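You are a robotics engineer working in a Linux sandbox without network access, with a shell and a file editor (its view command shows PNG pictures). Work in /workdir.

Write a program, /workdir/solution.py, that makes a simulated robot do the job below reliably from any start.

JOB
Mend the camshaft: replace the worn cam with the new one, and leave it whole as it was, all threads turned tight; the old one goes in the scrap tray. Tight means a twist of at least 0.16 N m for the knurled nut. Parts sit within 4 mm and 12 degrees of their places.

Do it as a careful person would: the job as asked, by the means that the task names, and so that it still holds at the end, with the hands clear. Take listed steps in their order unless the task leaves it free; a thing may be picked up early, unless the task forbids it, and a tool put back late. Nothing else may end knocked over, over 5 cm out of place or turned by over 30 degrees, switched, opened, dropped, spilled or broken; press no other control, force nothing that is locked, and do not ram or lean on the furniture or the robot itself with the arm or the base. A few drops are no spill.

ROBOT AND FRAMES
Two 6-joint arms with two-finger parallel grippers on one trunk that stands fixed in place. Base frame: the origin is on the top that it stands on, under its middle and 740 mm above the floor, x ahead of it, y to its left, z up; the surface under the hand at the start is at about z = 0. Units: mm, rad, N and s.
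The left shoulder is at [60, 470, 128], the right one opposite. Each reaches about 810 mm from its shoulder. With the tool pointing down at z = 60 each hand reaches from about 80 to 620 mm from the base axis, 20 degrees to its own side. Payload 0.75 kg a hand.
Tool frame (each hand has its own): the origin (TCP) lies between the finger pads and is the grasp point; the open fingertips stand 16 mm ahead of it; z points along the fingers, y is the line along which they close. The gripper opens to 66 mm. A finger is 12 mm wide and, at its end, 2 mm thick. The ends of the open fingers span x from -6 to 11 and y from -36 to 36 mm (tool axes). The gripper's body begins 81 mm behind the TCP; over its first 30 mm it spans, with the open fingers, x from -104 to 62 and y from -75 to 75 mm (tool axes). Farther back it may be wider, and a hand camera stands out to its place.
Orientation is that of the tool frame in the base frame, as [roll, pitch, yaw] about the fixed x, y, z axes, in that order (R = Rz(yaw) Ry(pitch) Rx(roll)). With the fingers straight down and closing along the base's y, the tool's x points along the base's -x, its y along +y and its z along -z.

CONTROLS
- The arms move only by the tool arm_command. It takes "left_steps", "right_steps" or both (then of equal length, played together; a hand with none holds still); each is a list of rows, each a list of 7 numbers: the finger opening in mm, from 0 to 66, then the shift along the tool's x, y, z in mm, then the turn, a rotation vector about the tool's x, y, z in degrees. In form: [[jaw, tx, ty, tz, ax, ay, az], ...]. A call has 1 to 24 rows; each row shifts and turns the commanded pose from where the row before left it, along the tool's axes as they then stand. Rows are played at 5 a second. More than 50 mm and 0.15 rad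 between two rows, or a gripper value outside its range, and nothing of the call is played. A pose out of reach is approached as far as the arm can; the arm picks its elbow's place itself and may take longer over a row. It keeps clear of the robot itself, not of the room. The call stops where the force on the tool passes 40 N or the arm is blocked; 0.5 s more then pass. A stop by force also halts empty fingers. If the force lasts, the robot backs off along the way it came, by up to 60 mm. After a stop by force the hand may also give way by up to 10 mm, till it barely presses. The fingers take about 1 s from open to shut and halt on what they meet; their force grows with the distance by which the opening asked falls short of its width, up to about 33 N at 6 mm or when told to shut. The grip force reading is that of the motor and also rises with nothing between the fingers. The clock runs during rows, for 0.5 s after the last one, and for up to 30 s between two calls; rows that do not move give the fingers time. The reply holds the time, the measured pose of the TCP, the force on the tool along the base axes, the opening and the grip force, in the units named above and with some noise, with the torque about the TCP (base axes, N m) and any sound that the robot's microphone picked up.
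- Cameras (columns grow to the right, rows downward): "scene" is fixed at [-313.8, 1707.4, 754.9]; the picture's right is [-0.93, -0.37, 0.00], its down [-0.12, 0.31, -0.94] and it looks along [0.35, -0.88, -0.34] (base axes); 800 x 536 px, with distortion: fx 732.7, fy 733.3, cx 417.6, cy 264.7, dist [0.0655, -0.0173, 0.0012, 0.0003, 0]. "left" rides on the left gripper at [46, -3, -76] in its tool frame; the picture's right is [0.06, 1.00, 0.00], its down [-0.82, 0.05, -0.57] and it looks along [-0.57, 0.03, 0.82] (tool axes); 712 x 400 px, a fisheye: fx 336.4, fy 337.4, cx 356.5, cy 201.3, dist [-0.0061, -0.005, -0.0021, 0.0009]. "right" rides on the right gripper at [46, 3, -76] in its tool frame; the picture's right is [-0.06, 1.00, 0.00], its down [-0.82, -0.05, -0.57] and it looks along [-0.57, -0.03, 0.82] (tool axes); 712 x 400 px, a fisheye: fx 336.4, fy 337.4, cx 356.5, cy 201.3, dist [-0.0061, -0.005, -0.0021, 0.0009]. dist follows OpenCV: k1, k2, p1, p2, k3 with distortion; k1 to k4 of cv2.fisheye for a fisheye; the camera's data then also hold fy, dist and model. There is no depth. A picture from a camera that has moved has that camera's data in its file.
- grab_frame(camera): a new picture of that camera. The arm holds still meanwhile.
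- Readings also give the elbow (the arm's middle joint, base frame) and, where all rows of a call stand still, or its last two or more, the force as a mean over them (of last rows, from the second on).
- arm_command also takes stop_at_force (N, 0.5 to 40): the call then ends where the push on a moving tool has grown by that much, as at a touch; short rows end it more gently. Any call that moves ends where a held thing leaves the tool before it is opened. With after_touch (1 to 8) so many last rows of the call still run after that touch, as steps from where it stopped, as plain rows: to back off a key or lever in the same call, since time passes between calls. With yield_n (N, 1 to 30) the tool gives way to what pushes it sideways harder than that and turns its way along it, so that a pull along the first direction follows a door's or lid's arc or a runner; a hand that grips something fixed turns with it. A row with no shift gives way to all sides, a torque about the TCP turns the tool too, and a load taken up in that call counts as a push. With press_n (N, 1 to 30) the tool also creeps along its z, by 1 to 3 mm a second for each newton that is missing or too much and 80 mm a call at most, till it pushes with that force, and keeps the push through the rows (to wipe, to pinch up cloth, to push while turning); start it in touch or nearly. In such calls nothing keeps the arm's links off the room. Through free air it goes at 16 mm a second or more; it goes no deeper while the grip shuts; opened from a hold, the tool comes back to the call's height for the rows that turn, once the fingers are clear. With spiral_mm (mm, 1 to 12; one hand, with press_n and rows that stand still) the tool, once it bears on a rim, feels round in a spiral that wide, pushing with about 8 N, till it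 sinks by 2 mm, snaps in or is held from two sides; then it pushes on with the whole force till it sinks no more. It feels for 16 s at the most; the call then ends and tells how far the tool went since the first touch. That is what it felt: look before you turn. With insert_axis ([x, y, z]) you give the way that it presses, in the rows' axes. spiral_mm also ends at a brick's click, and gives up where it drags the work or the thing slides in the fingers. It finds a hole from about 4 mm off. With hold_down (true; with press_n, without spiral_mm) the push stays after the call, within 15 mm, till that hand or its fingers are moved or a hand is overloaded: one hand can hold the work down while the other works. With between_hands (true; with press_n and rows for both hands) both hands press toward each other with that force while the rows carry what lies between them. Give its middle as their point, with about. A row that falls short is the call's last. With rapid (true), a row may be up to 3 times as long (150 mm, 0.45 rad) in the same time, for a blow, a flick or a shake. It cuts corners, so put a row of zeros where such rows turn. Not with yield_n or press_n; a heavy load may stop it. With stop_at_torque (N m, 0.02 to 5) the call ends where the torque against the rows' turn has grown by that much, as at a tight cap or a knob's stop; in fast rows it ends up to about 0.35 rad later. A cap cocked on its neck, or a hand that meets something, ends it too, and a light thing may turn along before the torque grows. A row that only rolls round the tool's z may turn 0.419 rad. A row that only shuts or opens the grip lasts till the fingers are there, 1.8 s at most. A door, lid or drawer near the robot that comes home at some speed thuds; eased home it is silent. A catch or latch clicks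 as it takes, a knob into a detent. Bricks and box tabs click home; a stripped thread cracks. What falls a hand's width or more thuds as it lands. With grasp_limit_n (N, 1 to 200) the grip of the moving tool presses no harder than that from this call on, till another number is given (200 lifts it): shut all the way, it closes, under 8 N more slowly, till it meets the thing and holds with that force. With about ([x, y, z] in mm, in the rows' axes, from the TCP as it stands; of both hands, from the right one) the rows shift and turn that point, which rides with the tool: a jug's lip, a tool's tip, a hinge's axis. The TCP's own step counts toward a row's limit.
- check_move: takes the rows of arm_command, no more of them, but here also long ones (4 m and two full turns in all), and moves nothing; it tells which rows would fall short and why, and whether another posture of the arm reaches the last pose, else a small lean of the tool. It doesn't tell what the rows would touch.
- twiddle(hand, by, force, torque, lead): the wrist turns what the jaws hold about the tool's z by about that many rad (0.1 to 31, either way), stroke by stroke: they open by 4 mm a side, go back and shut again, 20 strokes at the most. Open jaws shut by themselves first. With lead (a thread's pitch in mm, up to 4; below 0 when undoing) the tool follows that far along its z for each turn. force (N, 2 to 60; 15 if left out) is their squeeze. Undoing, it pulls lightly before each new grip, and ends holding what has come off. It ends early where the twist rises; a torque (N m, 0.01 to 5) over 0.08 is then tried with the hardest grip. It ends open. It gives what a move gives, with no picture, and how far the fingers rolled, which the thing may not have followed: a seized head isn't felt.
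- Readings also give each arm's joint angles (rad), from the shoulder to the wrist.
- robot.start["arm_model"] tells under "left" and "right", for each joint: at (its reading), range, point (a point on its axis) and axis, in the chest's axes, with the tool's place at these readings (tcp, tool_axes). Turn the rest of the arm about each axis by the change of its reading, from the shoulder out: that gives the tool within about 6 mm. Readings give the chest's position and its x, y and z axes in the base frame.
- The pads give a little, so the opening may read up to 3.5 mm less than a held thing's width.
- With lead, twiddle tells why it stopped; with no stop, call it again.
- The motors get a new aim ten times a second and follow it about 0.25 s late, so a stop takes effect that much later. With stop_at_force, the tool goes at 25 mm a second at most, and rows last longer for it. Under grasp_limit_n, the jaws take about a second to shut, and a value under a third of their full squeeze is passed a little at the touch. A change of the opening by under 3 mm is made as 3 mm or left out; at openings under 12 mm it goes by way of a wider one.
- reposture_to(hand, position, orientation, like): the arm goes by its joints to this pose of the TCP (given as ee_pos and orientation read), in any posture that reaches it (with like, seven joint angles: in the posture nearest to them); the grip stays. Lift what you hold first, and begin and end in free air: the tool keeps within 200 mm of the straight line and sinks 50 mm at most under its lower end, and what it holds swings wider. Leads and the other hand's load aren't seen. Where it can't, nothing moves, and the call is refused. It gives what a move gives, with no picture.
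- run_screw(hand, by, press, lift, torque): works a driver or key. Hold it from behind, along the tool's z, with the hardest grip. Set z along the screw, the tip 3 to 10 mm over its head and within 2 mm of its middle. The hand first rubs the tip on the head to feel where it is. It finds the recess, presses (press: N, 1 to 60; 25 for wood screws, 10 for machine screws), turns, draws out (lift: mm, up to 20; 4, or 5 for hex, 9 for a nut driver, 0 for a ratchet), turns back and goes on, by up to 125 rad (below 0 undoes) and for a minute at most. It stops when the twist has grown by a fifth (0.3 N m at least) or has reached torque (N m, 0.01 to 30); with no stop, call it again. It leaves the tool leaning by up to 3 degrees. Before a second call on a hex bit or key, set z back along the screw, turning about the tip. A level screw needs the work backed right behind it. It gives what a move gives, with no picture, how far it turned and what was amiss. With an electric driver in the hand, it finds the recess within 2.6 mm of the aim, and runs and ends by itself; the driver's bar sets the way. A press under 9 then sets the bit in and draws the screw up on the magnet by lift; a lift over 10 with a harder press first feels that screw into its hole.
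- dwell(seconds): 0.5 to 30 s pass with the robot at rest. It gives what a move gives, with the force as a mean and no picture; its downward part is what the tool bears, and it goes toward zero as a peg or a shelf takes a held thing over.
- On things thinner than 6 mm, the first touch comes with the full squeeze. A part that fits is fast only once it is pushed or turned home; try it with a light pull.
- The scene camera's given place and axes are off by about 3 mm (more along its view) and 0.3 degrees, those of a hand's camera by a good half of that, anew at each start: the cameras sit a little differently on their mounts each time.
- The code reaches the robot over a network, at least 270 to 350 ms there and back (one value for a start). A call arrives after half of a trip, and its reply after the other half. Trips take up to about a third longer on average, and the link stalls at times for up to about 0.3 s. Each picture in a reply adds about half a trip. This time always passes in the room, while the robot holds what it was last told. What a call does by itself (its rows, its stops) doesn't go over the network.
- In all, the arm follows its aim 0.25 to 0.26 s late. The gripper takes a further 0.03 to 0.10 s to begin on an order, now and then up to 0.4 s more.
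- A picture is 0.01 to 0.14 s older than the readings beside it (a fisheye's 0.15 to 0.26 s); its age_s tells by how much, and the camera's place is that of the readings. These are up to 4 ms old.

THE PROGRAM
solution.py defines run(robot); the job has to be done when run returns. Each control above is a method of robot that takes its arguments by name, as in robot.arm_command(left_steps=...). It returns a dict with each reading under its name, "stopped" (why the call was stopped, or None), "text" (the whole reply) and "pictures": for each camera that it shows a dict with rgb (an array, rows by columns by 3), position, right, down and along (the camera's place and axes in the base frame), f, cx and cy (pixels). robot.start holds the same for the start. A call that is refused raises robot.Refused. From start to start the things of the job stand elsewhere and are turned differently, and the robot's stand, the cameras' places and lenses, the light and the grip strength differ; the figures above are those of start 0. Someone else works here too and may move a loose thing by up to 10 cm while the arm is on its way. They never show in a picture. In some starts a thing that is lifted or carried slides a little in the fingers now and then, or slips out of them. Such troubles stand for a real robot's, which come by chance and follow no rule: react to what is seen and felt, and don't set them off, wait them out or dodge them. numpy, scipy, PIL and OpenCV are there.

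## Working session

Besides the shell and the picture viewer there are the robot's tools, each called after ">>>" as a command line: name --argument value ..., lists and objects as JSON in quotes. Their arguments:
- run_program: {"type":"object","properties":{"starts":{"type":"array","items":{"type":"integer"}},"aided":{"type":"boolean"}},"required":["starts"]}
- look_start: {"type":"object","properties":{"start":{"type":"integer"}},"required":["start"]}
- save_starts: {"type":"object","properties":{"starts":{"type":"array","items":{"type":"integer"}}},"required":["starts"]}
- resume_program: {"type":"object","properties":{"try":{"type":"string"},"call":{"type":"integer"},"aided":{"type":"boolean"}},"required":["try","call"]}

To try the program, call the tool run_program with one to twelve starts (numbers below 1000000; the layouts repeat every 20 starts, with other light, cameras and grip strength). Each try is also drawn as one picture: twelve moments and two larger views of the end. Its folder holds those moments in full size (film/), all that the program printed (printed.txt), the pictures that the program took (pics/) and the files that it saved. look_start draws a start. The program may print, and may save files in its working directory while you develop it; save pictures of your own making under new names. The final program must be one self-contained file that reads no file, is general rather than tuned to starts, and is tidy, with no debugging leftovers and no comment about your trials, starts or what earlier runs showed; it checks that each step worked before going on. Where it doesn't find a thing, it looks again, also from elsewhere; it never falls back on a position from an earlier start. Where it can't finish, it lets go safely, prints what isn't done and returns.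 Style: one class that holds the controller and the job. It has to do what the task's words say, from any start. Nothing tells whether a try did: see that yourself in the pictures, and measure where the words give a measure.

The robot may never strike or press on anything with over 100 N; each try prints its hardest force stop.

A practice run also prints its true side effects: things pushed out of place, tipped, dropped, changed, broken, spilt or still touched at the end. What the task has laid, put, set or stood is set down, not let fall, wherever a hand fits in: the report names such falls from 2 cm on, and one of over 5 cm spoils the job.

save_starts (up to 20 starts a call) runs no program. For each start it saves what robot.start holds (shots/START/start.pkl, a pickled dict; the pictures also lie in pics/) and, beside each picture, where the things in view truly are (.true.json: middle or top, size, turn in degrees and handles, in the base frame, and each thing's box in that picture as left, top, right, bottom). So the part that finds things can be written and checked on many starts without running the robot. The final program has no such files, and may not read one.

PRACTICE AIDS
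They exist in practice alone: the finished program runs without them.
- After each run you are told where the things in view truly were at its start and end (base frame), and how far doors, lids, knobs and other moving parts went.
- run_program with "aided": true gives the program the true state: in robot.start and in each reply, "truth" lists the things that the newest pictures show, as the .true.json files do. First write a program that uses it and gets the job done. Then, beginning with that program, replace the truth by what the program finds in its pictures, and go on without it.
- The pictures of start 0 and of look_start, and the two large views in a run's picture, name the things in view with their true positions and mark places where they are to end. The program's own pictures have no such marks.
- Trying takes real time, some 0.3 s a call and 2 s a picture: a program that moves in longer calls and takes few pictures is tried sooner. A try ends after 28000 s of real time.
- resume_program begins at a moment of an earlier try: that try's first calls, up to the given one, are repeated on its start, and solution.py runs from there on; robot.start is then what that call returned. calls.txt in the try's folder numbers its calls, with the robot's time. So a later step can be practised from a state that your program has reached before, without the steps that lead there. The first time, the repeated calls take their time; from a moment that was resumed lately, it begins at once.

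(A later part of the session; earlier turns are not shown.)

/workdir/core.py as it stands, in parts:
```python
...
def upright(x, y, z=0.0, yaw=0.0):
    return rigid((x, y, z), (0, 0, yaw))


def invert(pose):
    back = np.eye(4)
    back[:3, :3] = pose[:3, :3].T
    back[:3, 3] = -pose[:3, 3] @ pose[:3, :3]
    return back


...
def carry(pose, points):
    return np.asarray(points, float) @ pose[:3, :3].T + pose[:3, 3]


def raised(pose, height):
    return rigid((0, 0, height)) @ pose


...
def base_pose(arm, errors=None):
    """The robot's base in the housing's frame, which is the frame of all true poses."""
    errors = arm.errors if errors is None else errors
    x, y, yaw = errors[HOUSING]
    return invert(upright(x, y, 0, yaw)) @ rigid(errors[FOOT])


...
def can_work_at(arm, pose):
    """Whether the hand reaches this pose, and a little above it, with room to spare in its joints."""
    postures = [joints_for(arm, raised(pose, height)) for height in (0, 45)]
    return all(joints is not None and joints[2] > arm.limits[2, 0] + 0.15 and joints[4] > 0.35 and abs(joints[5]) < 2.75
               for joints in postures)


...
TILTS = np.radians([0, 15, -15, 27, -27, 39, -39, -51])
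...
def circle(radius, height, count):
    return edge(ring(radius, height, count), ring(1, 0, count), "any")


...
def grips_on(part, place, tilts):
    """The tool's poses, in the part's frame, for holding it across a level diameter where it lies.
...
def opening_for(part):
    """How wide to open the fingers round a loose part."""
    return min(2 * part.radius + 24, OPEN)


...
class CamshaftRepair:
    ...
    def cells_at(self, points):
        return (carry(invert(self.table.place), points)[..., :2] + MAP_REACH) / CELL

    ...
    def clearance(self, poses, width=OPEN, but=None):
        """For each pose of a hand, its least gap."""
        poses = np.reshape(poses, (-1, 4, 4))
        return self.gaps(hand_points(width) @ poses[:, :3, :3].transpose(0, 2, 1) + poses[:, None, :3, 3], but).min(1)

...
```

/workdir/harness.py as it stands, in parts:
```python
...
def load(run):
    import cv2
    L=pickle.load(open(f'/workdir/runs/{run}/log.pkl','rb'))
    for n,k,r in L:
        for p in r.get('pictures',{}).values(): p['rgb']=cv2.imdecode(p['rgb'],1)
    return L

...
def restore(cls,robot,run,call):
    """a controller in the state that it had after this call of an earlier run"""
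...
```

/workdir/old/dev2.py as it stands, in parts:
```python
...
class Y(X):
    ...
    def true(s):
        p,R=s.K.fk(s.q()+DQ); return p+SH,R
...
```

>>> run_program --starts '[12000,12101,12202,12303,12404,12505,12606,12707,12808,12909]'

```text
start 12000: the program ran to its end; ended at 814 s after 414 calls; force stops 0; side effects: none; picture: runs/056_start12000/film.png
truly, at the start (base frame, mm): blue cam middle [241.0, 90.0, 65.0], turned -90.0 degrees; cam spacer middle [245.0, 90.0, 76.0], turned -90.0 degrees; white cam middle [247.0, 94.0, 86.0], turned 150.0 degrees; cam spacer middle [245.0, 90.0, 97.0], turned -90.0 degrees; new cam middle [215.0, -130.0, 6.0], turned 144.0 degrees; cam spacer middle [245.0, 90.0, 117.0], turned -90.0 degrees; green cam middle [243.0, 94.0, 128.0], turned -150.0 degrees; cam spacer middle [245.0, 90.0, 138.0], turned -90.0 degrees; yellow cam middle [243.0, 87.0, 149.0], turned -30.0 degrees; knurled nut middle [245.0, 90.0, 165.0], turned -90.0 degrees; worn cam middle [247.0, 87.0, 107.0], turned 30.0 degrees; scrap tray top [415.0, -130.0, 4.0], turned -110.0 degrees; cam switch housing middle [257.0, 90.0, 85.0], turned -90.0 degrees; scrap tray middle [415.0, -130.0, 18.0], turned -110.0 degrees; timing chart middle [409.0, 460.0, 133.0], turned -108.0 degrees
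truly, at the end (base frame, mm): blue cam middle [241.0, 90.0, 65.0], turned -90.0 degrees; cam spacer middle [245.0, 90.0, 76.0], turned -90.0 degrees; white cam middle [247.0, 94.0, 86.0], turned 150.0 degrees; cam spacer middle [245.0, 90.0, 97.0], turned -90.0 degrees; new cam middle [247.0, 87.0, 107.0], turned 31.0 degrees; cam spacer middle [244.0, 90.0, 118.0], turned -90.0 degrees; green cam middle [243.0, 94.0, 128.0], turned -150.0 degrees; cam spacer middle [244.0, 91.0, 139.0], turned -91.0 degrees; yellow cam middle [242.0, 87.0, 149.0], turned -31.0 degrees; knurled nut middle [245.0, 90.0, 163.0], turned -158.0 degrees; worn cam middle [419.0, -131.0, 10.0], turned 71.0 degrees; timing chart middle [409.0, 460.0, 133.0], turned -108.0 degrees

start 12101: the program ran to its end; ended at 1074 s after 576 calls; force stops 0; side effects: none; picture: runs/056_start12101/film.png
truly, at the start (base frame, mm): blue cam middle [141.0, 40.0, 65.0], turned -90.0 degrees; cam spacer middle [145.0, 40.0, 76.0], turned -90.0 degrees; white cam middle [147.0, 44.0, 86.0], turned 150.0 degrees; cam spacer middle [145.0, 40.0, 97.0], turned -90.0 degrees; new cam middle [182.0, -136.0, 6.0], turned -77.0 degrees; cam spacer middle [145.0, 40.0, 117.0], turned -90.0 degrees; green cam middle [143.0, 44.0, 128.0], turned -150.0 degrees; cam spacer middle [145.0, 40.0, 138.0], turned -90.0 degrees; yellow cam middle [143.0, 37.0, 149.0], turned -30.0 degrees; knurled nut middle [145.0, 40.0, 165.0], turned -90.0 degrees; worn cam middle [147.0, 37.0, 107.0], turned 30.0 degrees; scrap tray top [199.0, -305.0, 4.0], turned -102.0 degrees; timing chart middle [407.0, 348.0, 133.0], turned -92.0 degrees; cam switch housing middle [157.0, 40.0, 85.0], turned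 -90.0 degrees; scrap tray middle [199.0, -305.0, 18.0], turned -102.0 degrees
truly, at the end (base frame, mm): blue cam middle [147.0, 43.0, 65.0], turned -90.0 degrees; cam spacer middle [151.0, 43.0, 76.0], turned -90.0 degrees; white cam middle [153.0, 47.0, 86.0], turned 150.0 degrees; cam spacer middle [151.0, 43.0, 97.0], turned -90.0 degrees; new cam middle [153.0, 40.0, 107.0], turned 31.0 degrees; cam spacer middle [150.0, 43.0, 117.0], turned -99.0 degrees; green cam middle [149.0, 47.0, 128.0], turned -149.0 degrees; cam spacer middle [150.0, 43.0, 138.0], turned -84.0 degrees; yellow cam middle [149.0, 40.0, 149.0], turned -30.0 degrees; knurled nut middle [151.0, 43.0, 165.0], turned -34.0 degrees; worn cam middle [206.0, -307.0, 10.0], turned 79.0 degrees; scrap tray top [199.0, -305.0, 4.0], turned -102.0 degrees; timing chart middle [407.0, 348.0, 133.0], turned -92.0 degrees; scrap tray middle [199.0, -305.0, 18.0], turned -102.0 degrees

start 12202: the program ran to its end; ended at 742 s after 397 calls; force stops 0; side effects: none; picture: runs/056_start12202/film.png
truly, at the start (base frame, mm): blue cam middle [291.0, 90.0, 65.0], turned -90.0 degrees; cam spacer middle [295.0, 90.0, 76.0], turned -90.0 degrees; white cam middle [297.0, 93.0, 86.0], turned 150.0 degrees; cam spacer middle [295.0, 90.0, 97.0], turned -90.0 degrees; new cam middle [116.0, -59.0, 6.0], turned 70.0 degrees; cam spacer middle [295.0, 90.0, 117.0], turned -90.0 degrees; green cam middle [293.0, 93.0, 128.0], turned -150.0 degrees; cam spacer middle [295.0, 90.0, 138.0], turned -90.0 degrees; yellow cam middle [293.0, 87.0, 149.0], turned -30.0 degrees; knurled nut middle [295.0, 90.0, 165.0], turned -90.0 degrees; worn cam middle [297.0, 87.0, 107.0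], turned 30.0 degrees; scrap tray top [347.0, -124.0, 4.0], turned -108.0 degrees; cam switch housing middle [307.0, 90.0, 85.0], turned -90.0 degrees; scrap tray middle [347.0, -124.0, 18.0], turned -108.0 degrees
truly, at the end (base frame, mm): blue cam middle [291.0, 90.0, 65.0], turned -90.0 degrees; cam spacer middle [295.0, 90.0, 76.0], turned -90.0 degrees; white cam middle [297.0, 94.0, 86.0], turned 150.0 degrees; cam spacer middle [295.0, 90.0, 97.0], turned -90.0 degrees; new cam middle [297.0, 87.0, 107.0], turned 31.0 degrees; cam spacer middle [294.0, 90.0, 117.0], turned -89.0 degrees; green cam middle [293.0, 94.0, 128.0], turned -150.0 degrees; cam spacer middle [294.0, 91.0, 138.0], turned -90.0 degrees; yellow cam middle [293.0, 87.0, 149.0], turned -31.0 degrees; knurled nut middle [295.0, 90.0, 165.0], turned -109.0 degrees; worn cam middle [351.0, -126.0, 10.0], turned 71.0 degrees; scrap tray top [347.0, -124.0, 4.0], turned -108.0 degrees; timing chart middle [499.0, 443.0, 133.0], turned -83.0 degrees

start 12303: the program ran to its end; ended at 832 s after 424 calls; force stops 0; side effects: none; picture: runs/056_start12303/film.png
truly, at the start (base frame, mm): blue cam middle [141.0, 90.0, 65.0], turned -90.0 degrees; cam spacer middle [145.0, 90.0, 76.0], turned -90.0 degrees; white cam middle [147.0, 93.0, 86.0], turned 150.0 degrees; cam spacer middle [145.0, 90.0, 97.0], turned -90.0 degrees; new cam middle [208.0, -44.0, 6.0], turned -105.0 degrees; cam spacer middle [145.0, 90.0, 117.0], turned -90.0 degrees; green cam middle [143.0, 93.0, 128.0], turned -150.0 degrees; yellow cam middle [143.0, 87.0, 149.0], turned -30.0 degrees; knurled nut middle [145.0, 90.0, 165.0], turned -90.0 degrees; worn cam middle [147.0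, 87.0, 107.0], turned 30.0 degrees; scrap tray top [155.0, -231.0, 4.0], turned -22.0 degrees; cam switch housing middle [157.0, 90.0, 85.0], turned -90.0 degrees; timing chart middle [365.0, 450.0, 133.0], turned -99.0 degrees; scrap tray middle [155.0, -231.0, 18.0], turned -22.0 degrees
truly, at the end (base frame, mm): blue cam middle [141.0, 90.0, 65.0], turned -90.0 degrees; cam spacer middle [145.0, 90.0, 76.0], turned -90.0 degrees; white cam middle [147.0, 93.0, 86.0], turned 150.0 degrees; cam spacer middle [145.0, 90.0, 97.0], turned -90.0 degrees; new cam middle [147.0, 87.0, 107.0], turned 31.0 degrees; cam spacer middle [145.0, 90.0, 117.0], turned -90.0 degrees; green cam middle [143.0, 93.0, 128.0], turned -150.0 degrees; yellow cam middle [143.0, 87.0, 149.0], turned -30.0 degrees; knurled nut middle [145.0, 90.0, 165.0], turned -108.0 degrees; worn cam middle [156.0, -224.0, 10.0], turned 160.0 degrees; scrap tray top [155.0, -231.0, 4.0], turned -22.0 degrees; timing chart middle [365.0, 450.0, 133.0], turned -99.0 degrees; scrap tray middle [155.0, -231.0, 18.0], turned -22.0 degrees

start 12404: the program ran to its end; ended at 793 s after 405 calls; force stops 0; side effects: none; picture: runs/056_start12404/film.png
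truly, at the start (base frame, mm): blue cam middle [191.0, 90.0, 65.0], turned -90.0 degrees; cam spacer middle [195.0, 90.0, 76.0], turned -90.0 degrees; white cam middle [197.0, 93.0, 86.0], turned 150.0 degrees; cam spacer middle [195.0, 90.0, 97.0], turned -90.0 degrees; new cam middle [40.0, -146.0, 6.0], turned -8.0 degrees; cam spacer middle [195.0, 90.0, 117.0], turned -90.0 degrees; green cam middle [193.0, 93.0, 128.0], turned -150.0 degrees; cam spacer middle [195.0, 90.0, 138.0], turned -90.0 degrees; yellow cam middle [193.0, 87.0, 149.0], turned -30.0 degrees; knurled nut middle [195.0, 90.0, 165.0], turned -90.0 degrees; worn cam middle [197.0, 87.0, 107.0], turned 30.0 degrees; scrap tray top [370.0, -232.0, 4.0], turned -75.0 degrees; cam switch housing middle [207.0, 90.0, 85.0], turned -90.0 degrees; scrap tray middle [370.0, -232.0, 18.0], turned -75.0 degrees; timing chart middle [437.0, 343.0, 133.0], turned -92.0 degrees
truly, at the end (base frame, mm): blue cam middle [191.0, 90.0, 65.0], turned -90.0 degrees; cam spacer middle [195.0, 90.0, 76.0], turned -90.0 degrees; white cam middle [197.0, 94.0, 86.0], turned 150.0 degrees; cam spacer middle [195.0, 90.0, 97.0], turned -90.0 degrees; new cam middle [197.0, 87.0, 107.0], turned 30.0 degrees; cam spacer middle [194.0, 90.0, 117.0], turned -90.0 degrees; green cam middle [193.0, 94.0, 128.0], turned -150.0 degrees; cam spacer middle [194.0, 90.0, 138.0], turned -95.0 degrees; yellow cam middle [193.0, 87.0, 149.0], turned -31.0 degrees; knurled nut middle [195.0, 90.0, 165.0], turned -120.0 degrees; worn cam middle [376.0, -232.0, 10.0], turned 101.0 degrees; timing chart middle [437.0, 343.0, 133.0], turned -92.0 degrees; scrap tray middle [370.0, -232.0, 18.0], turned -75.0 degrees

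start 12505: the program ran to its end; ended at 855 s after 458 calls; force stops 0; side effects: none; picture: runs/056_start12505/film.png
truly, at the start (base frame, mm): blue cam middle [241.0, -10.0, 65.0], turned -90.0 degrees; cam spacer middle [245.0, -10.0, 76.0], turned -90.0 degrees; white cam middle [247.0, -7.0, 86.0], turned 150.0 degrees; cam spacer middle [245.0, -10.0, 97.0], turned -90.0 degrees; new cam middle [190.0, -198.0, 6.0], turned -7.0 degrees; cam spacer middle [245.0, -10.0, 117.0], turned -90.0 degrees; green cam middle [243.0, -7.0, 128.0], turned -150.0 degrees; cam spacer middle [245.0, -10.0, 138.0], turned -90.0 degrees; yellow cam middle [243.0, -13.0, 149.0], turned -30.0 degrees; knurled nut middle [245.0, -10.0, 165.0], turned -90.0 degrees; worn cam middle [247.0, -13.0, 107.0], turned 30.0 degrees; scrap tray top [366.0, -218.0, 4.0], turned -122.0 degrees; scrap tray middle [366.0, -218.0, 18.0], turned -122.0 degrees; timing chart middle [494.0, 265.0, 133.0], turned -93.0 degrees; cam switch housing middle [257.0, -10.0, 85.0], turned -90.0 degrees
truly, at the end (base frame, mm): blue cam middle [241.0, -10.0, 65.0], turned -90.0 degrees; white cam middle [247.0, -7.0, 86.0], turned 150.0 degrees; new cam middle [247.0, -13.0, 107.0], turned 31.0 degrees; green cam middle [243.0, -7.0, 128.0], turned -150.0 degrees; yellow cam middle [243.0, -14.0, 149.0], turned -30.0 degrees; knurled nut middle [245.0, -10.0, 165.0], turned 90.0 degrees; worn cam middle [369.0, -218.0, 10.0], turned 60.0 degrees; scrap tray top [366.0, -218.0, 4.0], turned -122.0 degrees; timing chart middle [494.0, 265.0, 133.0], turned -93.0 degrees; scrap tray middle [366.0, -218.0, 18.0], turned -122.0 degrees

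start 12606: the program ran to its end; ended at 502 s after 259 calls; force stops 0; side effects: none; picture: runs/056_start12606/film.png
truly, at the start (base frame, mm): blue cam middle [291.0, 90.0, 65.0], turned -90.0 degrees; cam spacer middle [295.0, 90.0, 76.0], turned -90.0 degrees; white cam middle [297.0, 93.0, 86.0], turned 150.0 degrees; cam spacer middle [295.0, 90.0, 97.0], turned -90.0 degrees; new cam middle [156.0, -110.0, 6.0], turned -67.0 degrees; cam spacer middle [295.0, 90.0, 117.0], turned -90.0 degrees; green cam middle [293.0, 93.0, 128.0], turned -150.0 degrees; cam spacer middle [295.0, 90.0, 138.0], turned -90.0 degrees; yellow cam middle [293.0, 87.0, 149.0], turned -30.0 degrees; knurled nut middle [295.0, 90.0, 165.0], turned -90.0 degrees; worn cam middle [297.0, 87.0, 107.0], turned 30.0 degrees; scrap tray top [456.0, -100.0, 4.0], turned -77.0 degrees; cam switch housing middle [307.0, 90.0, 85.0], turned -90.0 degrees; scrap tray middle [456.0, -100.0, 18.0], turned -77.0 degrees; timing chart middle [457.0, 429.0, 133.0], turned -76.0 degrees
truly, at the end (base frame, mm): blue cam middle [291.0, 90.0, 65.0], turned -90.0 degrees; cam spacer middle [295.0, 90.0, 76.0], turned -90.0 degrees; white cam middle [297.0, 93.0, 86.0], turned 150.0 degrees; cam spacer middle [295.0, 90.0, 97.0], turned -90.0 degrees; new cam middle [297.0, 87.0, 107.0], turned 31.0 degrees; cam spacer middle [352.0, 215.0, 5.0], turned 145.0 degrees; green cam middle [132.0, 182.0, 6.0], turned 150.0 degrees; cam spacer middle [219.0, 330.0, 5.0], turned -151.0 degrees; yellow cam middle [126.0, 271.0, 6.0], turned -121.0 degrees; knurled nut middle [204.0, 240.0, 9.0], turned -174.0 degrees; worn cam middle [461.0, -100.0, 10.0], turned 101.0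 degrees; scrap tray top [456.0, -100.0, 4.0], turned -77.0 degrees; timing chart middle [457.0, 429.0, 133.0], turned -76.0 degrees
Stopped: neither hand can get at the lower spacer. Not done: put back the lower spacer, put back the green cam, put back the upper spacer, put back the yellow cam, tighten the nut.

start 12707: the program ran to its end; ended at 809 s after 433 calls; force stops 0; side effects: none; picture: runs/056_start12707/film.png
truly, at the start (base frame, mm): blue cam middle [291.0, 90.0, 65.0], turned -90.0 degrees; cam spacer middle [295.0, 90.0, 76.0], turned -90.0 degrees; white cam middle [297.0, 93.0, 86.0], turned 150.0 degrees; cam spacer middle [295.0, 90.0, 97.0], turned -90.0 degrees; new cam middle [391.0, -35.0, 6.0], turned -90.0 degrees; cam spacer middle [295.0, 90.0, 117.0], turned -90.0 degrees; green cam middle [293.0, 93.0, 128.0], turned -150.0 degrees; cam spacer middle [295.0, 90.0, 138.0], turned -90.0 degrees; yellow cam middle [293.0, 87.0, 149.0], turned -30.0 degrees; knurled nut middle [295.0, 90.0, 165.0], turned -90.0 degrees; worn cam middle [297.0, 87.0, 107.0], turned 30.0 degrees; scrap tray top [351.0, -221.0, 4.0], turned -106.0 degrees; cam switch housing middle [307.0, 90.0, 85.0], turned -90.0 degrees; scrap tray middle [351.0, -221.0, 18.0], turned -106.0 degrees; timing chart middle [540.0, 404.0, 133.0], turned -94.0 degrees
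truly, at the end (base frame, mm): blue cam middle [291.0, 90.0, 65.0], turned -90.0 degrees; cam spacer middle [295.0, 90.0, 76.0], turned -90.0 degrees; white cam middle [297.0, 93.0, 86.0], turned 150.0 degrees; cam spacer middle [295.0, 90.0, 97.0], turned -90.0 degrees; new cam middle [297.0, 86.0, 107.0], turned 31.0 degrees; cam spacer middle [295.0, 90.0, 117.0], turned -90.0 degrees; green cam middle [293.0, 93.0, 128.0], turned -150.0 degrees; cam spacer middle [296.0, 90.0, 138.0], turned -90.0 degrees; yellow cam middle [293.0, 86.0, 149.0], turned -31.0 degrees; knurled nut middle [295.0, 90.0, 165.0], turned -177.0 degrees; worn cam middle [353.0, -221.0, 10.0], turned 101.0 degrees; scrap tray top [351.0, -221.0, 4.0], turned -106.0 degrees; timing chart middle [540.0, 404.0, 133.0], turned -94.0 degrees; scrap tray middle [351.0, -221.0, 18.0], turned -106.0 degrees

start 12808: the program ran to its end; ended at 897 s after 455 calls; force stops 0; side effects: none; picture: runs/056_start12808/film.png
truly, at the start (base frame, mm): blue cam middle [141.0, 40.0, 65.0], turned -90.0 degrees; cam spacer middle [145.0, 40.0, 76.0], turned -90.0 degrees; white cam middle [147.0, 43.0, 86.0], turned 150.0 degrees; cam spacer middle [145.0, 40.0, 97.0], turned -90.0 degrees; new cam middle [142.0, -124.0, 6.0], turned 80.0 degrees; cam spacer middle [145.0, 40.0, 117.0], turned -90.0 degrees; green cam middle [143.0, 43.0, 128.0], turned -150.0 degrees; cam spacer middle [145.0, 40.0, 138.0], turned -90.0 degrees; yellow cam middle [143.0, 37.0, 149.0], turned -30.0 degrees; knurled nut middle [145.0, 40.0, 165.0], turned -90.0 degrees; worn cam middle [147.0, 37.0, 107.0], turned 30.0 degrees; scrap tray top [312.0, -246.0, 4.0], turned -88.0 degrees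; cam switch housing middle [157.0, 40.0, 85.0], turned -90.0 degrees; scrap tray middle [312.0, -246.0, 18.0], turned -88.0 degrees; timing chart middle [293.0, 411.0, 133.0], turned -93.0 degrees
truly, at the end (base frame, mm): blue cam middle [141.0, 40.0, 65.0], turned -90.0 degrees; cam spacer middle [145.0, 40.0, 76.0], turned -90.0 degrees; white cam middle [147.0, 44.0, 86.0], turned 150.0 degrees; cam spacer middle [145.0, 40.0, 97.0], turned -90.0 degrees; new cam middle [147.0, 36.0, 107.0], turned 30.0 degrees; cam spacer middle [145.0, 40.0, 117.0], turned -90.0 degrees; green cam middle [143.0, 43.0, 128.0], turned -150.0 degrees; yellow cam middle [143.0, 37.0, 149.0], turned -31.0 degrees; knurled nut middle [145.0, 40.0, 165.0], turned -125.0 degrees; timing chart middle [293.0, 411.0, 133.0], turned -93.0 degrees; scrap tray middle [312.0, -246.0, 18.0], turned -88.0 degrees

start 12909: the program ran to its end; ended at 842 s after 445 calls; force stops 0; side effects: none; picture: runs/056_start12909/film.png
truly, at the start (base frame, mm): blue cam middle [291.0, 90.0, 65.0], turned -90.0 degrees; cam spacer middle [295.0, 90.0, 76.0], turned -90.0 degrees; white cam middle [297.0, 94.0, 86.0], turned 150.0 degrees; cam spacer middle [295.0, 90.0, 97.0], turned -90.0 degrees; new cam middle [95.0, -140.0, 6.0], turned 40.0 degrees; cam spacer middle [295.0, 90.0, 117.0], turned -90.0 degrees; green cam middle [293.0, 94.0, 128.0], turned -150.0 degrees; cam spacer middle [295.0, 90.0, 138.0], turned -90.0 degrees; yellow cam middle [293.0, 87.0, 149.0], turned -30.0 degrees; knurled nut middle [295.0, 90.0, 165.0], turned -90.0 degrees; worn cam middle [297.0, 87.0, 107.0], turned 30.0 degrees; scrap tray top [349.0, -173.0, 4.0], turned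 -79.0 degrees; cam switch housing middle [307.0, 90.0, 85.0], turned -90.0 degrees; scrap tray middle [349.0, -173.0, 18.0], turned -79.0 degrees; timing chart middle [497.0, 413.0, 133.0], turned -93.0 degrees
truly, at the end (base frame, mm): blue cam middle [291.0, 90.0, 65.0], turned -90.0 degrees; cam spacer middle [295.0, 90.0, 76.0], turned -90.0 degrees; white cam middle [297.0, 94.0, 86.0], turned 150.0 degrees; cam spacer middle [295.0, 90.0, 97.0], turned -90.0 degrees; new cam middle [297.0, 87.0, 107.0], turned 31.0 degrees; cam spacer middle [295.0, 90.0, 118.0], turned -90.0 degrees; green cam middle [293.0, 94.0, 128.0], turned -150.0 degrees; cam spacer middle [294.0, 90.0, 139.0], turned -90.0 degrees; yellow cam middle [293.0, 87.0, 149.0], turned -31.0 degrees; knurled nut middle [295.0, 90.0, 163.0], turned -166.0 degrees; worn cam middle [353.0, -170.0, 10.0], turned 101.0 degrees; scrap tray top [349.0, -173.0, 4.0], turned -79.0 degrees; timing chart middle [497.0, 413.0, 133.0], turned -93.0 degrees; scrap tray middle [349.0, -173.0, 18.0], turned -79.0 degrees
```

View /workdir/runs/056_start12606/film.png

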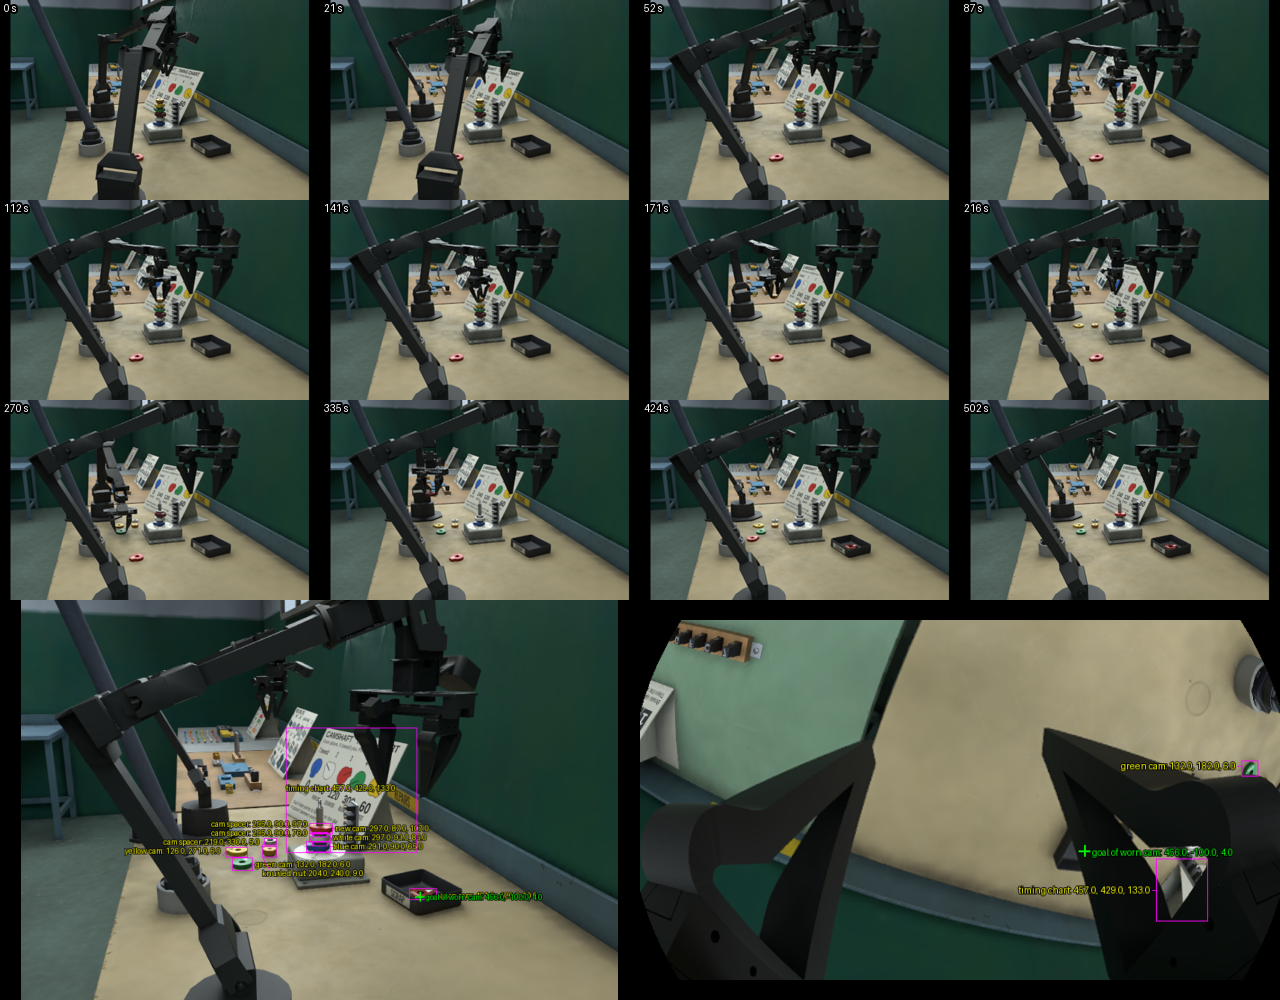

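```bash
cd /workdir && tail -30 runs/056_start12606/calls.txt | cut -c1-160; ls runs/056_start12606/pics | tail -12; cat dev.py; cat harness.py
```

```text
230 446.6 s arm_command
231 448.4 s arm_command
232 450.2 s arm_command
233 452.7 s arm_command
234 453.7 s arm_command
235 454.9 s arm_command
236 457.1 s arm_command
237 459.2 s arm_command
238 459.5 s grab_frame
239 461.6 s arm_command
240 466.9 s arm_command
241 468.9 s arm_command
242 469.2 s grab_frame
243 471.4 s arm_command
244 473.0 s arm_command
245 474.0 s arm_command
246 476.0 s arm_command
247 477.8 s arm_command
248 481.9 s arm_command
249 482.2 s grab_frame
250 485.4 s arm_command
251 485.8 s grab_frame
252 489.5 s arm_command
253 489.8 s grab_frame
254 493.4 s arm_command
255 493.7 s grab_frame
256 497.0 s arm_command
257 497.3 s grab_frame
258 499.2 s arm_command
259 502.0 s arm_command
282_left.json
282_left.png
290_left.json
290_left.png
292_left.json
292_left.png
294_left.json
294_left.png
296_left.json
296_left.png
299_left.json
299_left.png
for f in ('core','harness','trace'): exec(open('/workdir/%s.py'%f).read())
def run(robot): main(robot,body)
TAIL=0
def body(r):
    j=CamshaftRepair(r); trace(j); j.run()
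import pickle, numpy as np, time
class Logged:
    """records every call and reply"""
    def __init__(s, robot):
        s.job=None; s.states={}; s.robot=robot; s.Refused=robot.Refused; s.start=robot.start; s.log=[('start',{},robot.start)]
    def snap(s):
        if s.job: s.states[len(s.log)-1]=snapshot(s.job)
    def __getattr__(s,name):
        def call(**kw):
            s.snap(); r=getattr(s.robot,name)(**kw); s.log.append((name,kw,r)); return r
        return call
    def save(s):
        import cv2
        s.snap(); pickle.dump(s.states,open('states.pkl','wb'))
        out=[]
        for n,k,r in s.log:
            r=dict(r); r['pictures']={c:dict(p,rgb=cv2.imencode('.png',p['rgb'])[1]) for c,p in r.get('pictures',{}).items()}; out.append((n,k,r))
        pickle.dump(out,open('log.pkl','wb'))
def load(run):
    import cv2
    L=pickle.load(open(f'/workdir/runs/{run}/log.pkl','rb'))
    for n,k,r in L:
        for p in r.get('pictures',{}).values(): p['rgb']=cv2.imdecode(p['rgb'],1)
    return L

def main(robot,body):
    """runs body(logged robot); prints go to out.txt, only the last lines are shown"""
    import contextlib,traceback
    r=Logged(robot)
    with open('out.txt','w') as f, contextlib.redirect_stdout(f):
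        try: body(r)
        except Exception: print(traceback.format_exc()[-900:])
    r.save(); L=open('out.txt').readlines(); print(''.join([l for l in L if 'DROPPED' in l or l.startswith(('Stopped','The hands'))]+(L[-3:] if any('Traceback' in l for l in L) else []))[-700:])
TAIL=3


KEEP=('prior','prior_covariance','errors','covariance','sightings','sag','friction','aim','jaw','grip','joints','width')
def snapshot(j):
    import copy
    return dict(arms=[dict({k:copy.copy(getattr(a,k)) for k in KEEP},load=a.load and a.load.name) for a in (j.left,j.right)],
                places=[t.place for t in j.things],seats=[(getattr(t,'seat',None),getattr(t,'noted',None)) for t in j.things],lies=[(getattr(t,'lie',None),getattr(t,'tumbled',None)) for t in j.things],busy=j.busy and j.busy.hand,table=copy.copy(j.table))
def restore(cls,robot,run,call):
    """a controller in the state that it had after this call of an earlier run"""
    now=robot.start; robot.start=first_start(run); j=cls(robot); robot.start=now
    s=pickle.load(open(f'/workdir/runs/{run}/states.pkl','rb'))[call]
    for a,d in zip((j.left,j.right),s['arms']):
        vars(a).update(d); a.load=next((t for t in j.things if getattr(t,'name',0)==d['load']),None) if d['load'] else None
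    for t,p in zip(j.things,s['places']): t.place=p
    for t,(l,u) in zip(j.things,s.get('lies',[])):
        if l is not None: t.lie,t.tumbled=l,u
    for t,(l,u) in zip(j.things,s.get('seats',[])):
        if l is not None: t.seat,t.noted=l,u
    j.busy=s['busy'] and getattr(j,s['busy']); j.table=s['table']
    if 'left_ee_pos' in now: j.take_in(now)
    else: j.reply=dict(time=0)
    return j

def first_start(run):
    import glob,os
    for d in sorted(glob.glob('/workdir/runs/*_'+run.split('_')[1]),reverse=True):
        if os.path.basename(d)<=run and os.path.exists(d+'/log.pkl'):
            s=load(os.path.basename(d))[0][2]
            if s.get('time')==0: return s
```

```bash
cd /workdir && cat t27.py; python3 t27.py runs/056_start12606 275 300 m1.png; cat trace.py
```

```text
import sys,glob,json,cv2,numpy as np
d=sys.argv[1]; lo,hi=int(sys.argv[2]),int(sys.argv[3])
fs=[f for f in sorted(glob.glob(d+'/pics/*.png')) if lo<=int(f.split('/')[-1][:3])<=hi and 'scene' not in f]
ims=[]
for f in fs:
    im=cv2.resize(cv2.imread(f),(427,240)); j=json.load(open(f[:-4]+'.json'))
    cv2.putText(im,f.split('/')[-1][:-4]+' '+str([round(v) for v in j['position']]),(3,14),0,0.45,(0,255,255),1); ims.append(im)
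while len(ims)%4: ims.append(ims[0]*0)
cv2.imwrite(sys.argv[4],np.vstack([np.hstack(ims[i:i+4]) for i in range(0,len(ims),4)]))
# dev tracing: wraps the controller's methods and prints what they did
np.set_printoptions(precision=1,suppress=True,linewidth=200)
def fmt(b): return '%s%s'%(np.round(b[:3],1),np.round(np.degrees(b[3:]),1))
def short(v):
    if isinstance(v,Record): return getattr(v,'hand',None) or getattr(v,'name',None) or 'view'
    if isinstance(v,np.ndarray): return '(%.0f %.0f %.1f %.0f)'%(*v[:3,3],np.degrees(heading(v) if v[2,2]>0 else wrap(heading(v)+np.pi))) if v.shape==(4,4) else 'arr'
    if isinstance(v,list): return 'views'
    if isinstance(v,(float,np.floating)): return '%.1f'%v
    return str(v)[:30]
def trace(j,only=None,quiet=('where','take_in','read_pose','world_in','clearance','station','viewpoint','route','follow','command','swing','describe','best_grip','anchor','sight_anywhere','run','persist','shut_on','in_tray','wind_nut','cells_at','floor_at','gaps','can_look_from','pressing','close_viewpoints','relax','play','taken','shift_frame','nearer_first')):
    depth=[0]; j.robot.job=j
    def wrapm(name,f):
        def g(*a,**k):
            n=len(j.robot.log) if hasattr(j.robot,'log') else j.robot.i
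            leaf=name in ('make_out','choose_grip','regrip_nut','thread_on','pull_tight','slide','set_jaw','roll','sight','sight_load','sight_housing','choose_spot','sight_fingers','look','move_load','grasp','release','travel')
            head='  '*depth[0]+name+' '+' '.join(map(short,a))
            if not leaf: print('#%d %.0fs'%(n,j.reply['time']),head)
            depth[0]+=1; hide=name in ('regrip_nut','travel','move_load','grasp','release'); depth.append(hide)
            try: r=f(*a,**k)
            except Dropped:
                if name in('slide','set_jaw','thread_on'): print('#%d DROPPED in'%n,name,short(j.where(j.busy)),j.reply.get('time'))
                raise
            finally: depth[0]-=1; depth.pop()
            if leaf and name!='look' and not any(depth[1:]):
                x=''
                if name in('slide','travel'): x=fmt(between(a[1],j.where(a[0])))
                if name=='move_load': x=fmt(between(raised(a[1],a[2]-a[1][2,3]),j.where(a[0])@a[0].grip))
                if name in('slide','move_load'): x+=' F%s'%np.round(j.reply[a[0].hand+'_contact_force']).astype(int)
                if name in('set_jaw','grasp'): x='w %.1f'%a[0].width
                if name in('roll','pull_tight','thread_on'): x='q6 %.2f T %s '%(j.left.joints[5],j.reply['left_torque'][2])+short(j.where(j.left))
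                if name=='sight_load': x=fmt(between(pointing_down((0,0,0),0),pointing_down((0,0,0),0)@a[0].arm.grip@np.diag([-1.,1,-1,1])))
                if name.startswith('sight') and FITS: x+=' fit %d %.2f %s'%(FITS[-1].good,FITS[-1].share,fmt(FITS[-1].step)); FITS.clear()
                if name=='make_out': x=' '.join('%d'%f.score for f in LIES[-5:])+(' at %s axis %s'%(middle(a[1],a[1].place),a[1].place[:3,2]) if r else ''); LIES.clear()
                if name=='choose_grip': x='%s tilt %.0f %s'%(r[0].hand,np.degrees(np.arcsin((a[1].place@r[1])[2,0])),r[2]); r_=r
                if name=='sight' and r: x+=short(a[1].place)
                if j.reply.get('stopped'): x+=' STOP '+str(j.reply['stopped'])[:60]
                print('#%d'%n,head,'->','' if isinstance(r,tuple) else short(r),x)
            return r
        return g
    for name in dir(type(j)):
        if not name.startswith('_') and name not in quiet and (only is None or name in only): setattr(j,name,wrapm(name,getattr(j,name)))
FITS=[]; _fe=fit_thing
def fit_thing(*a,**k):
    f=_fe(*a,**k); FITS.append(f); FITS.sort(key=lambda f:(f.sure,f.good)); return f
LIES=[]; _fl=fit_lie
def fit_lie(*a,**k):
    f=_fl(*a,**k); LIES.append(f); return f
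```

View /workdir/m1.png

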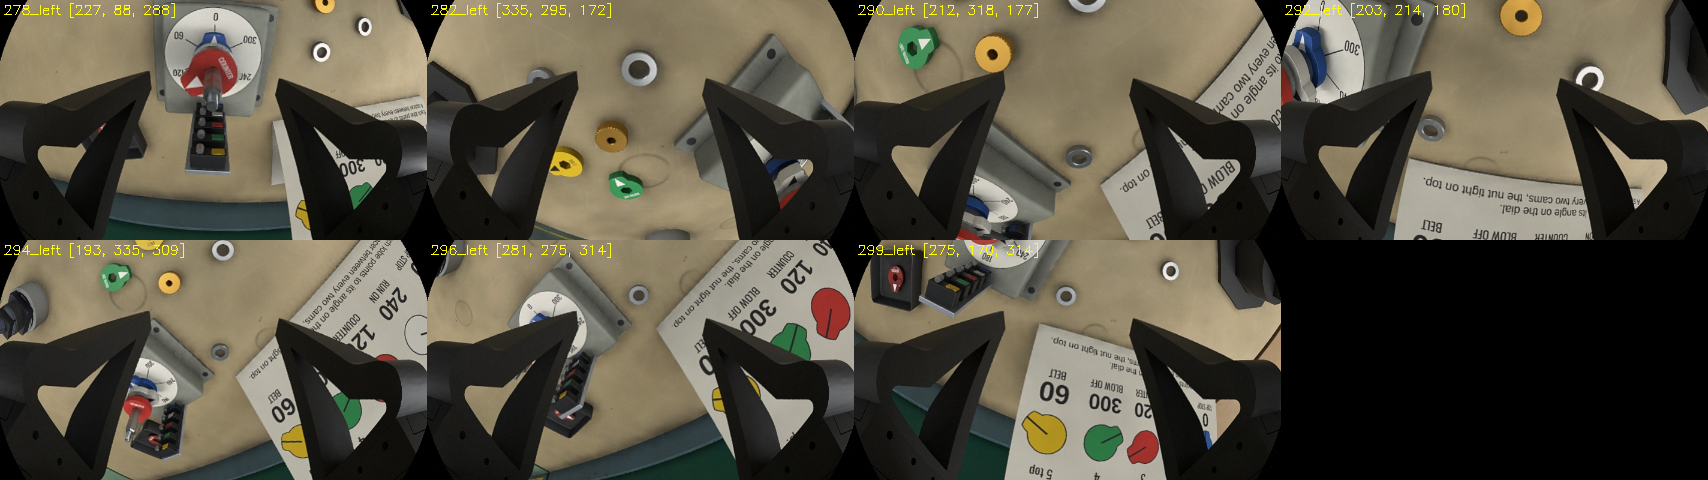

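```bash
cd /workdir && mkdir -p old/c8 && cp p*_*.py core.py old/c8/ && cp core.py old/solution_056.py && cp dev.py solution.py
```

```text
(no output)
```

>>> run_program --starts '[12606]' --aided true

```text
start 12606: the program ran to its end; ended at 860 s after 450 calls; force stops 0; side effects: none; picture: runs/057_start12606/film.png
truly, at the start (base frame, mm): blue cam middle [291.0, 90.0, 65.0], turned -90.0 degrees; cam spacer middle [295.0, 90.0, 76.0], turned -90.0 degrees; white cam middle [297.0, 93.0, 86.0], turned 150.0 degrees; cam spacer middle [295.0, 90.0, 97.0], turned -90.0 degrees; new cam middle [156.0, -110.0, 6.0], turned -67.0 degrees; cam spacer middle [295.0, 90.0, 117.0], turned -90.0 degrees; green cam middle [293.0, 93.0, 128.0], turned -150.0 degrees; cam spacer middle [295.0, 90.0, 138.0], turned -90.0 degrees; yellow cam middle [293.0, 87.0, 149.0], turned -30.0 degrees; knurled nut middle [295.0, 90.0, 165.0], turned -90.0 degrees; worn cam middle [297.0, 87.0, 107.0], turned 30.0 degrees; scrap tray top [456.0, -100.0, 4.0], turned -77.0 degrees; cam switch housing middle [307.0, 90.0, 85.0], turned -90.0 degrees; scrap tray middle [456.0, -100.0, 18.0], turned -77.0 degrees; timing chart middle [457.0, 429.0, 133.0], turned -76.0 degrees
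truly, at the end (base frame, mm): blue cam middle [290.0, 91.0, 65.0], turned -90.0 degrees; cam spacer middle [294.0, 91.0, 76.0], turned -90.0 degrees; white cam middle [296.0, 94.0, 86.0], turned 150.0 degrees; cam spacer middle [294.0, 91.0, 97.0], turned -90.0 degrees; new cam middle [297.0, 87.0, 107.0], turned 30.0 degrees; cam spacer middle [294.0, 91.0, 117.0], turned -96.0 degrees; green cam middle [292.0, 94.0, 128.0], turned -150.0 degrees; cam spacer middle [294.0, 90.0, 138.0], turned -90.0 degrees; yellow cam middle [292.0, 87.0, 149.0], turned -31.0 degrees; knurled nut middle [294.0, 91.0, 165.0], turned -111.0 degrees; worn cam middle [459.0, -100.0, 10.0], turned 101.0 degrees; scrap tray top [456.0, -100.0, 4.0], turned -77.0 degrees; timing chart middle [457.0, 429.0, 133.0], turned -76.0 degrees
```

```bash
cd /workdir && cp core.py solution.py && grep -n "fetch\|choose_grip\|DROPPED\|find_again" runs/057_start12606/out.txt | head -30; cat > t34.py <<'E'
import sys
for f in ('core','harness'): exec(open('/workdir/%s.py'%f).read())
run='057_start12606'
class R: 
    start={}; Refused=Exception
call=int(sys.argv[1])
j=restore(CamshaftRepair,R(),run,call)
part=j.upper_parts[3]
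print('parked at base',carry(invert(base_pose(j.left)),part.place[:3,3]))
part.place=upright(57,125,0)
for tilts in (TILTS[:1],TILTS[1:]):
    G=grips_on(part,part.place,tilts); P=part.place@G
    gaps=np.min([j.clearance(raised(P,h),opening_for(part),part) for h in (0,70)],axis=0)
    print(np.round(gaps).astype(int).reshape(-1,12))
    print(np.array([can_work_at(j.left,p) for p in P]).astype(int).reshape(-1,12))
im=np.dstack([(j.table.bare>0)*160,(j.table.bare>0)*160,(j.table.room==0)*255]).astype(np.uint8)
r,c=j.cells_at(part.place[:3,3]).astype(int); cv2.circle(im,(c,r),3,(0,255,0),-1)
cv2.imwrite('m1.png',cv2.resize(im[::-1,::-1],None,fx=3,fy=3,interpolation=0))
E
python3 t34.py 240
```

```text
176:#177 338s   fetch right worn cam arr
177:#177     choose_grip right worn cam arr ->  right tilt 0 True
202:#199 381s     fetch left new cam arr
203:#199       choose_grip left new cam arr ->  right tilt 0 False
220:#213       choose_grip left new cam arr ->  left tilt 0 True
250:#238 459s   fetch left lower spacer arr
251:#238     choose_grip left lower spacer arr ->  left tilt 0 True
280:#258 494s   fetch left green cam arr
281:#258     choose_grip left green cam arr ->  left tilt 0 True
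289:#266 508s       find_again left green cam
302:#280     choose_grip left green cam arr ->  left tilt -15 False
321:#301     choose_grip left green cam arr ->  left tilt 0 True
350:#323 610s   fetch left upper spacer arr
351:#323     choose_grip left upper spacer arr ->  left tilt 0 True
380:#343 643s   fetch left yellow cam arr
381:#343     choose_grip left yellow cam arr ->  left tilt 0 True
411:#363 676s     fetch left nut arr
412:#363       choose_grip left nut arr ->  left tilt 0 True
parked at base [ 45.47235686 241.38344638  -3.2359471 ]
[[0 0 0 0 0 0 0 0 0 0 0 0]]
[[1 1 1 1 0 0 1 1 1 1 1 1]]
[[0 0 0 0 0 0 1 0 0 0 0 0]
 [0 0 0 0 0 0 0 0 0 0 0 0]
 [0 0 0 0 0 0 0 0 0 0 0 0]
 [0 0 0 0 0 0 0 0 0 0 0 0]
 [0 0 0 0 0 0 0 0 0 0 0 0]
 [0 0 0 0 0 0 0 0 0 0 0 0]
 [0 0 0 0 0 0 0 0 0 0 0 4]]
[[1 1 1 1 1 0 1 1 1 1 1 1]
 [1 1 1 1 0 0 1 1 1 1 1 1]
 [1 1 1 1 1 0 1 1 1 1 1 1]
 [1 1 1 1 0 0 1 1 1 1 1 0]
 [1 1 1 1 0 0 1 1 1 1 1 1]
 [1 1 1 1 0 0 1 1 1 1 0 0]
 [1 1 1 1 0 0 1 1 1 1 1 0]]
```

View /workdir/m1.png

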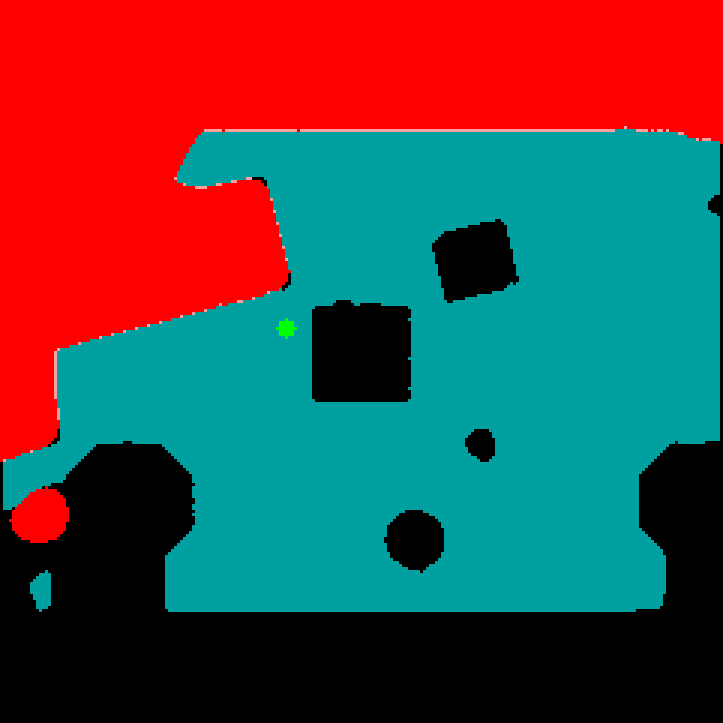

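```bash
cd /workdir && ls -d runs/*/states.pkl | wc -l; ls -d runs/04[0-9]*/states.pkl runs/05*/states.pkl | cut -d/ -f2 | tr '\n' ' '; echo; cat shove.py; nproc; python3 - <<'E'
import json
for t in json.load(open([f for f in __import__('glob').glob('/workdir/shots/*/*.true.json')+__import__('glob').glob('/workdir/shots/*/pics/*.true.json') if 'scene' in f][0])):
    if isinstance(t,dict) and 'chart' in t.get('name',''): print(t)
E
```

```text
154
040_start5514 040_start6214 040_start7314 040_start7400 040_start7502 040_start7605 040_start7706 040_start7807 040_start7910 040_start8011 040_start8117 040_start8219 044_start7605 045_start8301 045_start8403 045_start8504 045_start8605 045_start8708 045_start8809 045_start8912 045_start9013 045_start9115 045_start9216 045_start9318 045_start9405 047_start10505 047_start9425 047_start9445 047_start9466 047_start9487 047_start9508 054_start9520 054_start9541 054_start9562 054_start9583 054_start9604 054_start9625 054_start9646 054_start9667 054_start9688 054_start9709 054_start9730 054_start9751 057_start12606 
# dev test: the program's beliefs are offset as if things had been moved
for f in ('core','harness','trace'): exec(open('/workdir/%s.py'%f).read())
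def run(robot): main(robot,body)
def body(r):
    j=CamshaftRepair(r); trace(j)
    rng=np.random.default_rng(int(abs(r.start['left_ee_pos'][0])*1000+abs(r.start['right_ee_pos'][1])*10))
    def off(lo,hi):
        a=rng.uniform(0,6.3); return upright(*(rng.uniform(lo,hi)*np.array([np.cos(a),np.sin(a)])))
    done=set(); fetch=j.fetch; put_on=j.put_on; take_off=j.take_off; pit=j.put_in_tray
    def f(arm,part,grips):
        if part.name not in done:
            done.add(part.name); old=part.place
            for _ in range(30):
                part.place=off(35,100)@old
                try:
                    if j.gaps(part.place[:3,3][None]+UP*5,part)[0]>25 and j.choose_grip(arm,part,grips): break
                except Stuck: pass
            else: part.place=old
            print('@@ offset',part.name,(part.place-old)[:2,3])
        return fetch(arm,part,grips)
    def housing():
        old=j.left.errors.copy(); d=off(40,70)[:2,3]; j.left.errors[HOUSING][:2]+=d; j.left.prior[HOUSING][:2]+=d; j.left.sightings=[]; j.shift_frame(old); print('@@ housing',d)
    def p(part):
        if part is j.upper_parts[2] and 'h' not in done: done.add('h'); housing()
        return put_on(part)
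    def t(part):
        if part is j.upper_parts[1] and 'g' not in done: done.add('g'); housing()
        return take_off(part)
    def tr(arm):
        if 't' not in done: done.add('t'); j.tray.place=off(60,100)@j.tray.place
        return pit(arm)
    j.fetch,j.put_on,j.take_off,j.put_in_tray=f,p,t,tr
    j.run()
2
```

```bash
cd /workdir && cat > t35.py <<'E'
import pickle,glob,numpy as np,re
for d in sorted(glob.glob('runs/0[345]*/log.pkl')):
    out=open(d[:-7]+'out.txt').read() if glob.glob(d[:-7]+'out.txt') else ''
    if 'DROPPED' in out or '@@' in out: continue
    L=pickle.load(open(d,'rb'))
    if L[0][2].get('time')!=0: continue
    H=[t for t in L[0][2]['truth'] if 'housing' in t['name']]; C=[t for t in L[0][2]['truth'] if 'chart' in t['name']]
    last={}; held={}
    for i,(n,k,r) in enumerate(L):
        shut=r.get('left_width',66)<52 and r.get('left_finger_force',0)>10 or r.get('right_finger_force',0)>10
        for t in r.get('truth',[]):
            if 'centre' not in t or 'spacer' in t['name']: continue
            p=np.array(t['centre']); nm=t['name']
            if nm in last and np.linalg.norm(p-last[nm][0])>25 and abs(p[2]-last[nm][0][2])<2 and i-last[nm][1]<4 and not shut and (p[2]<20 or 'chart' in nm or 'hous' in nm):
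                print(d.split('/')[1],i,nm,last[nm][0],'->',p,'%.0f'%np.linalg.norm(p-last[nm][0]),'housing',H and H[0]['centre'][:2],'chart',C and C[0]['centre'][:2])
            last[nm]=(p,i)
print(C)
E
python3 t35.py
```

```text
034_start146 164 worn cam [128.  93.   6.] -> [98. 37.  6.] 64 housing [307.0, 90.0] chart [457.0, 429.0]
034_start348 197 new cam [342.  24.   6.] -> [390.  54.   6.] 57 housing [157.0, 40.0] chart [293.0, 411.0]
034_start39 230 green cam [-44. 272.   6.] -> [-119.  336.    6.] 99 housing [207.0, 90.0] chart [351.0, 431.0]
034_start550 177 new cam [386. -98.   6.] -> [429. -27.   6.] 83 housing [257.0, 90.0] chart [415.0, 418.0]
034_start954 79 knurled nut [-187.  455.   17.] -> [-231.  488.   17.] 55 housing [157.0, 40.0] chart [370.0, 327.0]
035_start39 165 worn cam [360.  -4.   6.] -> [347. -86.   6.] 83 housing [207.0, 90.0] chart [351.0, 431.0]
037_start4100 170 worn cam [142. -63.   6.] -> [ 119. -149.    6.] 89 housing [257.0, 90.0] chart [409.0, 460.0]
037_start4605 195 new cam [ 190. -198.    6.] -> [ 142. -179.    6.] 52 housing [257.0, -10.0] chart [494.0, 265.0]
038_start5514 202 new cam [   4. -112.    6.] -> [-41. -86.   6.] 52 housing [157.0, 40.0] chart [370.0, 327.0]
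040_start6214 277 green cam [-47. 209.   6.] -> [-40. 278.   6.] 69 housing [157.0, 40.0] chart [370.0, 328.0]
040_start7502 307 yellow cam [129. 273.   6.] -> [ 77. 238.   6.] 63 housing [307.0, 90.0] chart [499.0, 443.0]
040_start7807 232 new cam [115. -97.   6.] -> [211. -99.   6.] 96 housing [307.0, 90.0] chart []
040_start8011 188 worn cam [260. -64.   6.] -> [ 216. -127.    6.] 77 housing [257.0, 90.0] chart []
040_start8117 211 new cam [115. -99.   6.] -> [164. -19.   6.] 94 housing [307.0, 90.0] chart [527.0, 428.0]
045_start8708 201 worn cam [345.   9.   6.] -> [287.  -1.   6.] 59 housing [157.0, 40.0] chart [293.0, 411.0]
054_start9625 208 new cam [ 190. -198.    6.] -> [ 204. -253.    6.] 57 housing [257.0, -10.0] chart [494.0, 265.0]
057_start12606 261 green cam [220. 332.   6.] -> [262. 245.   6.] 97 housing [307.0, 90.0] chart [457.0, 429.0]
[{'name': 'timing chart', 'centre': [457.0, 429.0, 133.0], 'size': [420.0, 193.0, 265.0], 'yaw': -76.0, 'tilt': 0, 'foot_top_z': [0.0, 265.0]}]
```

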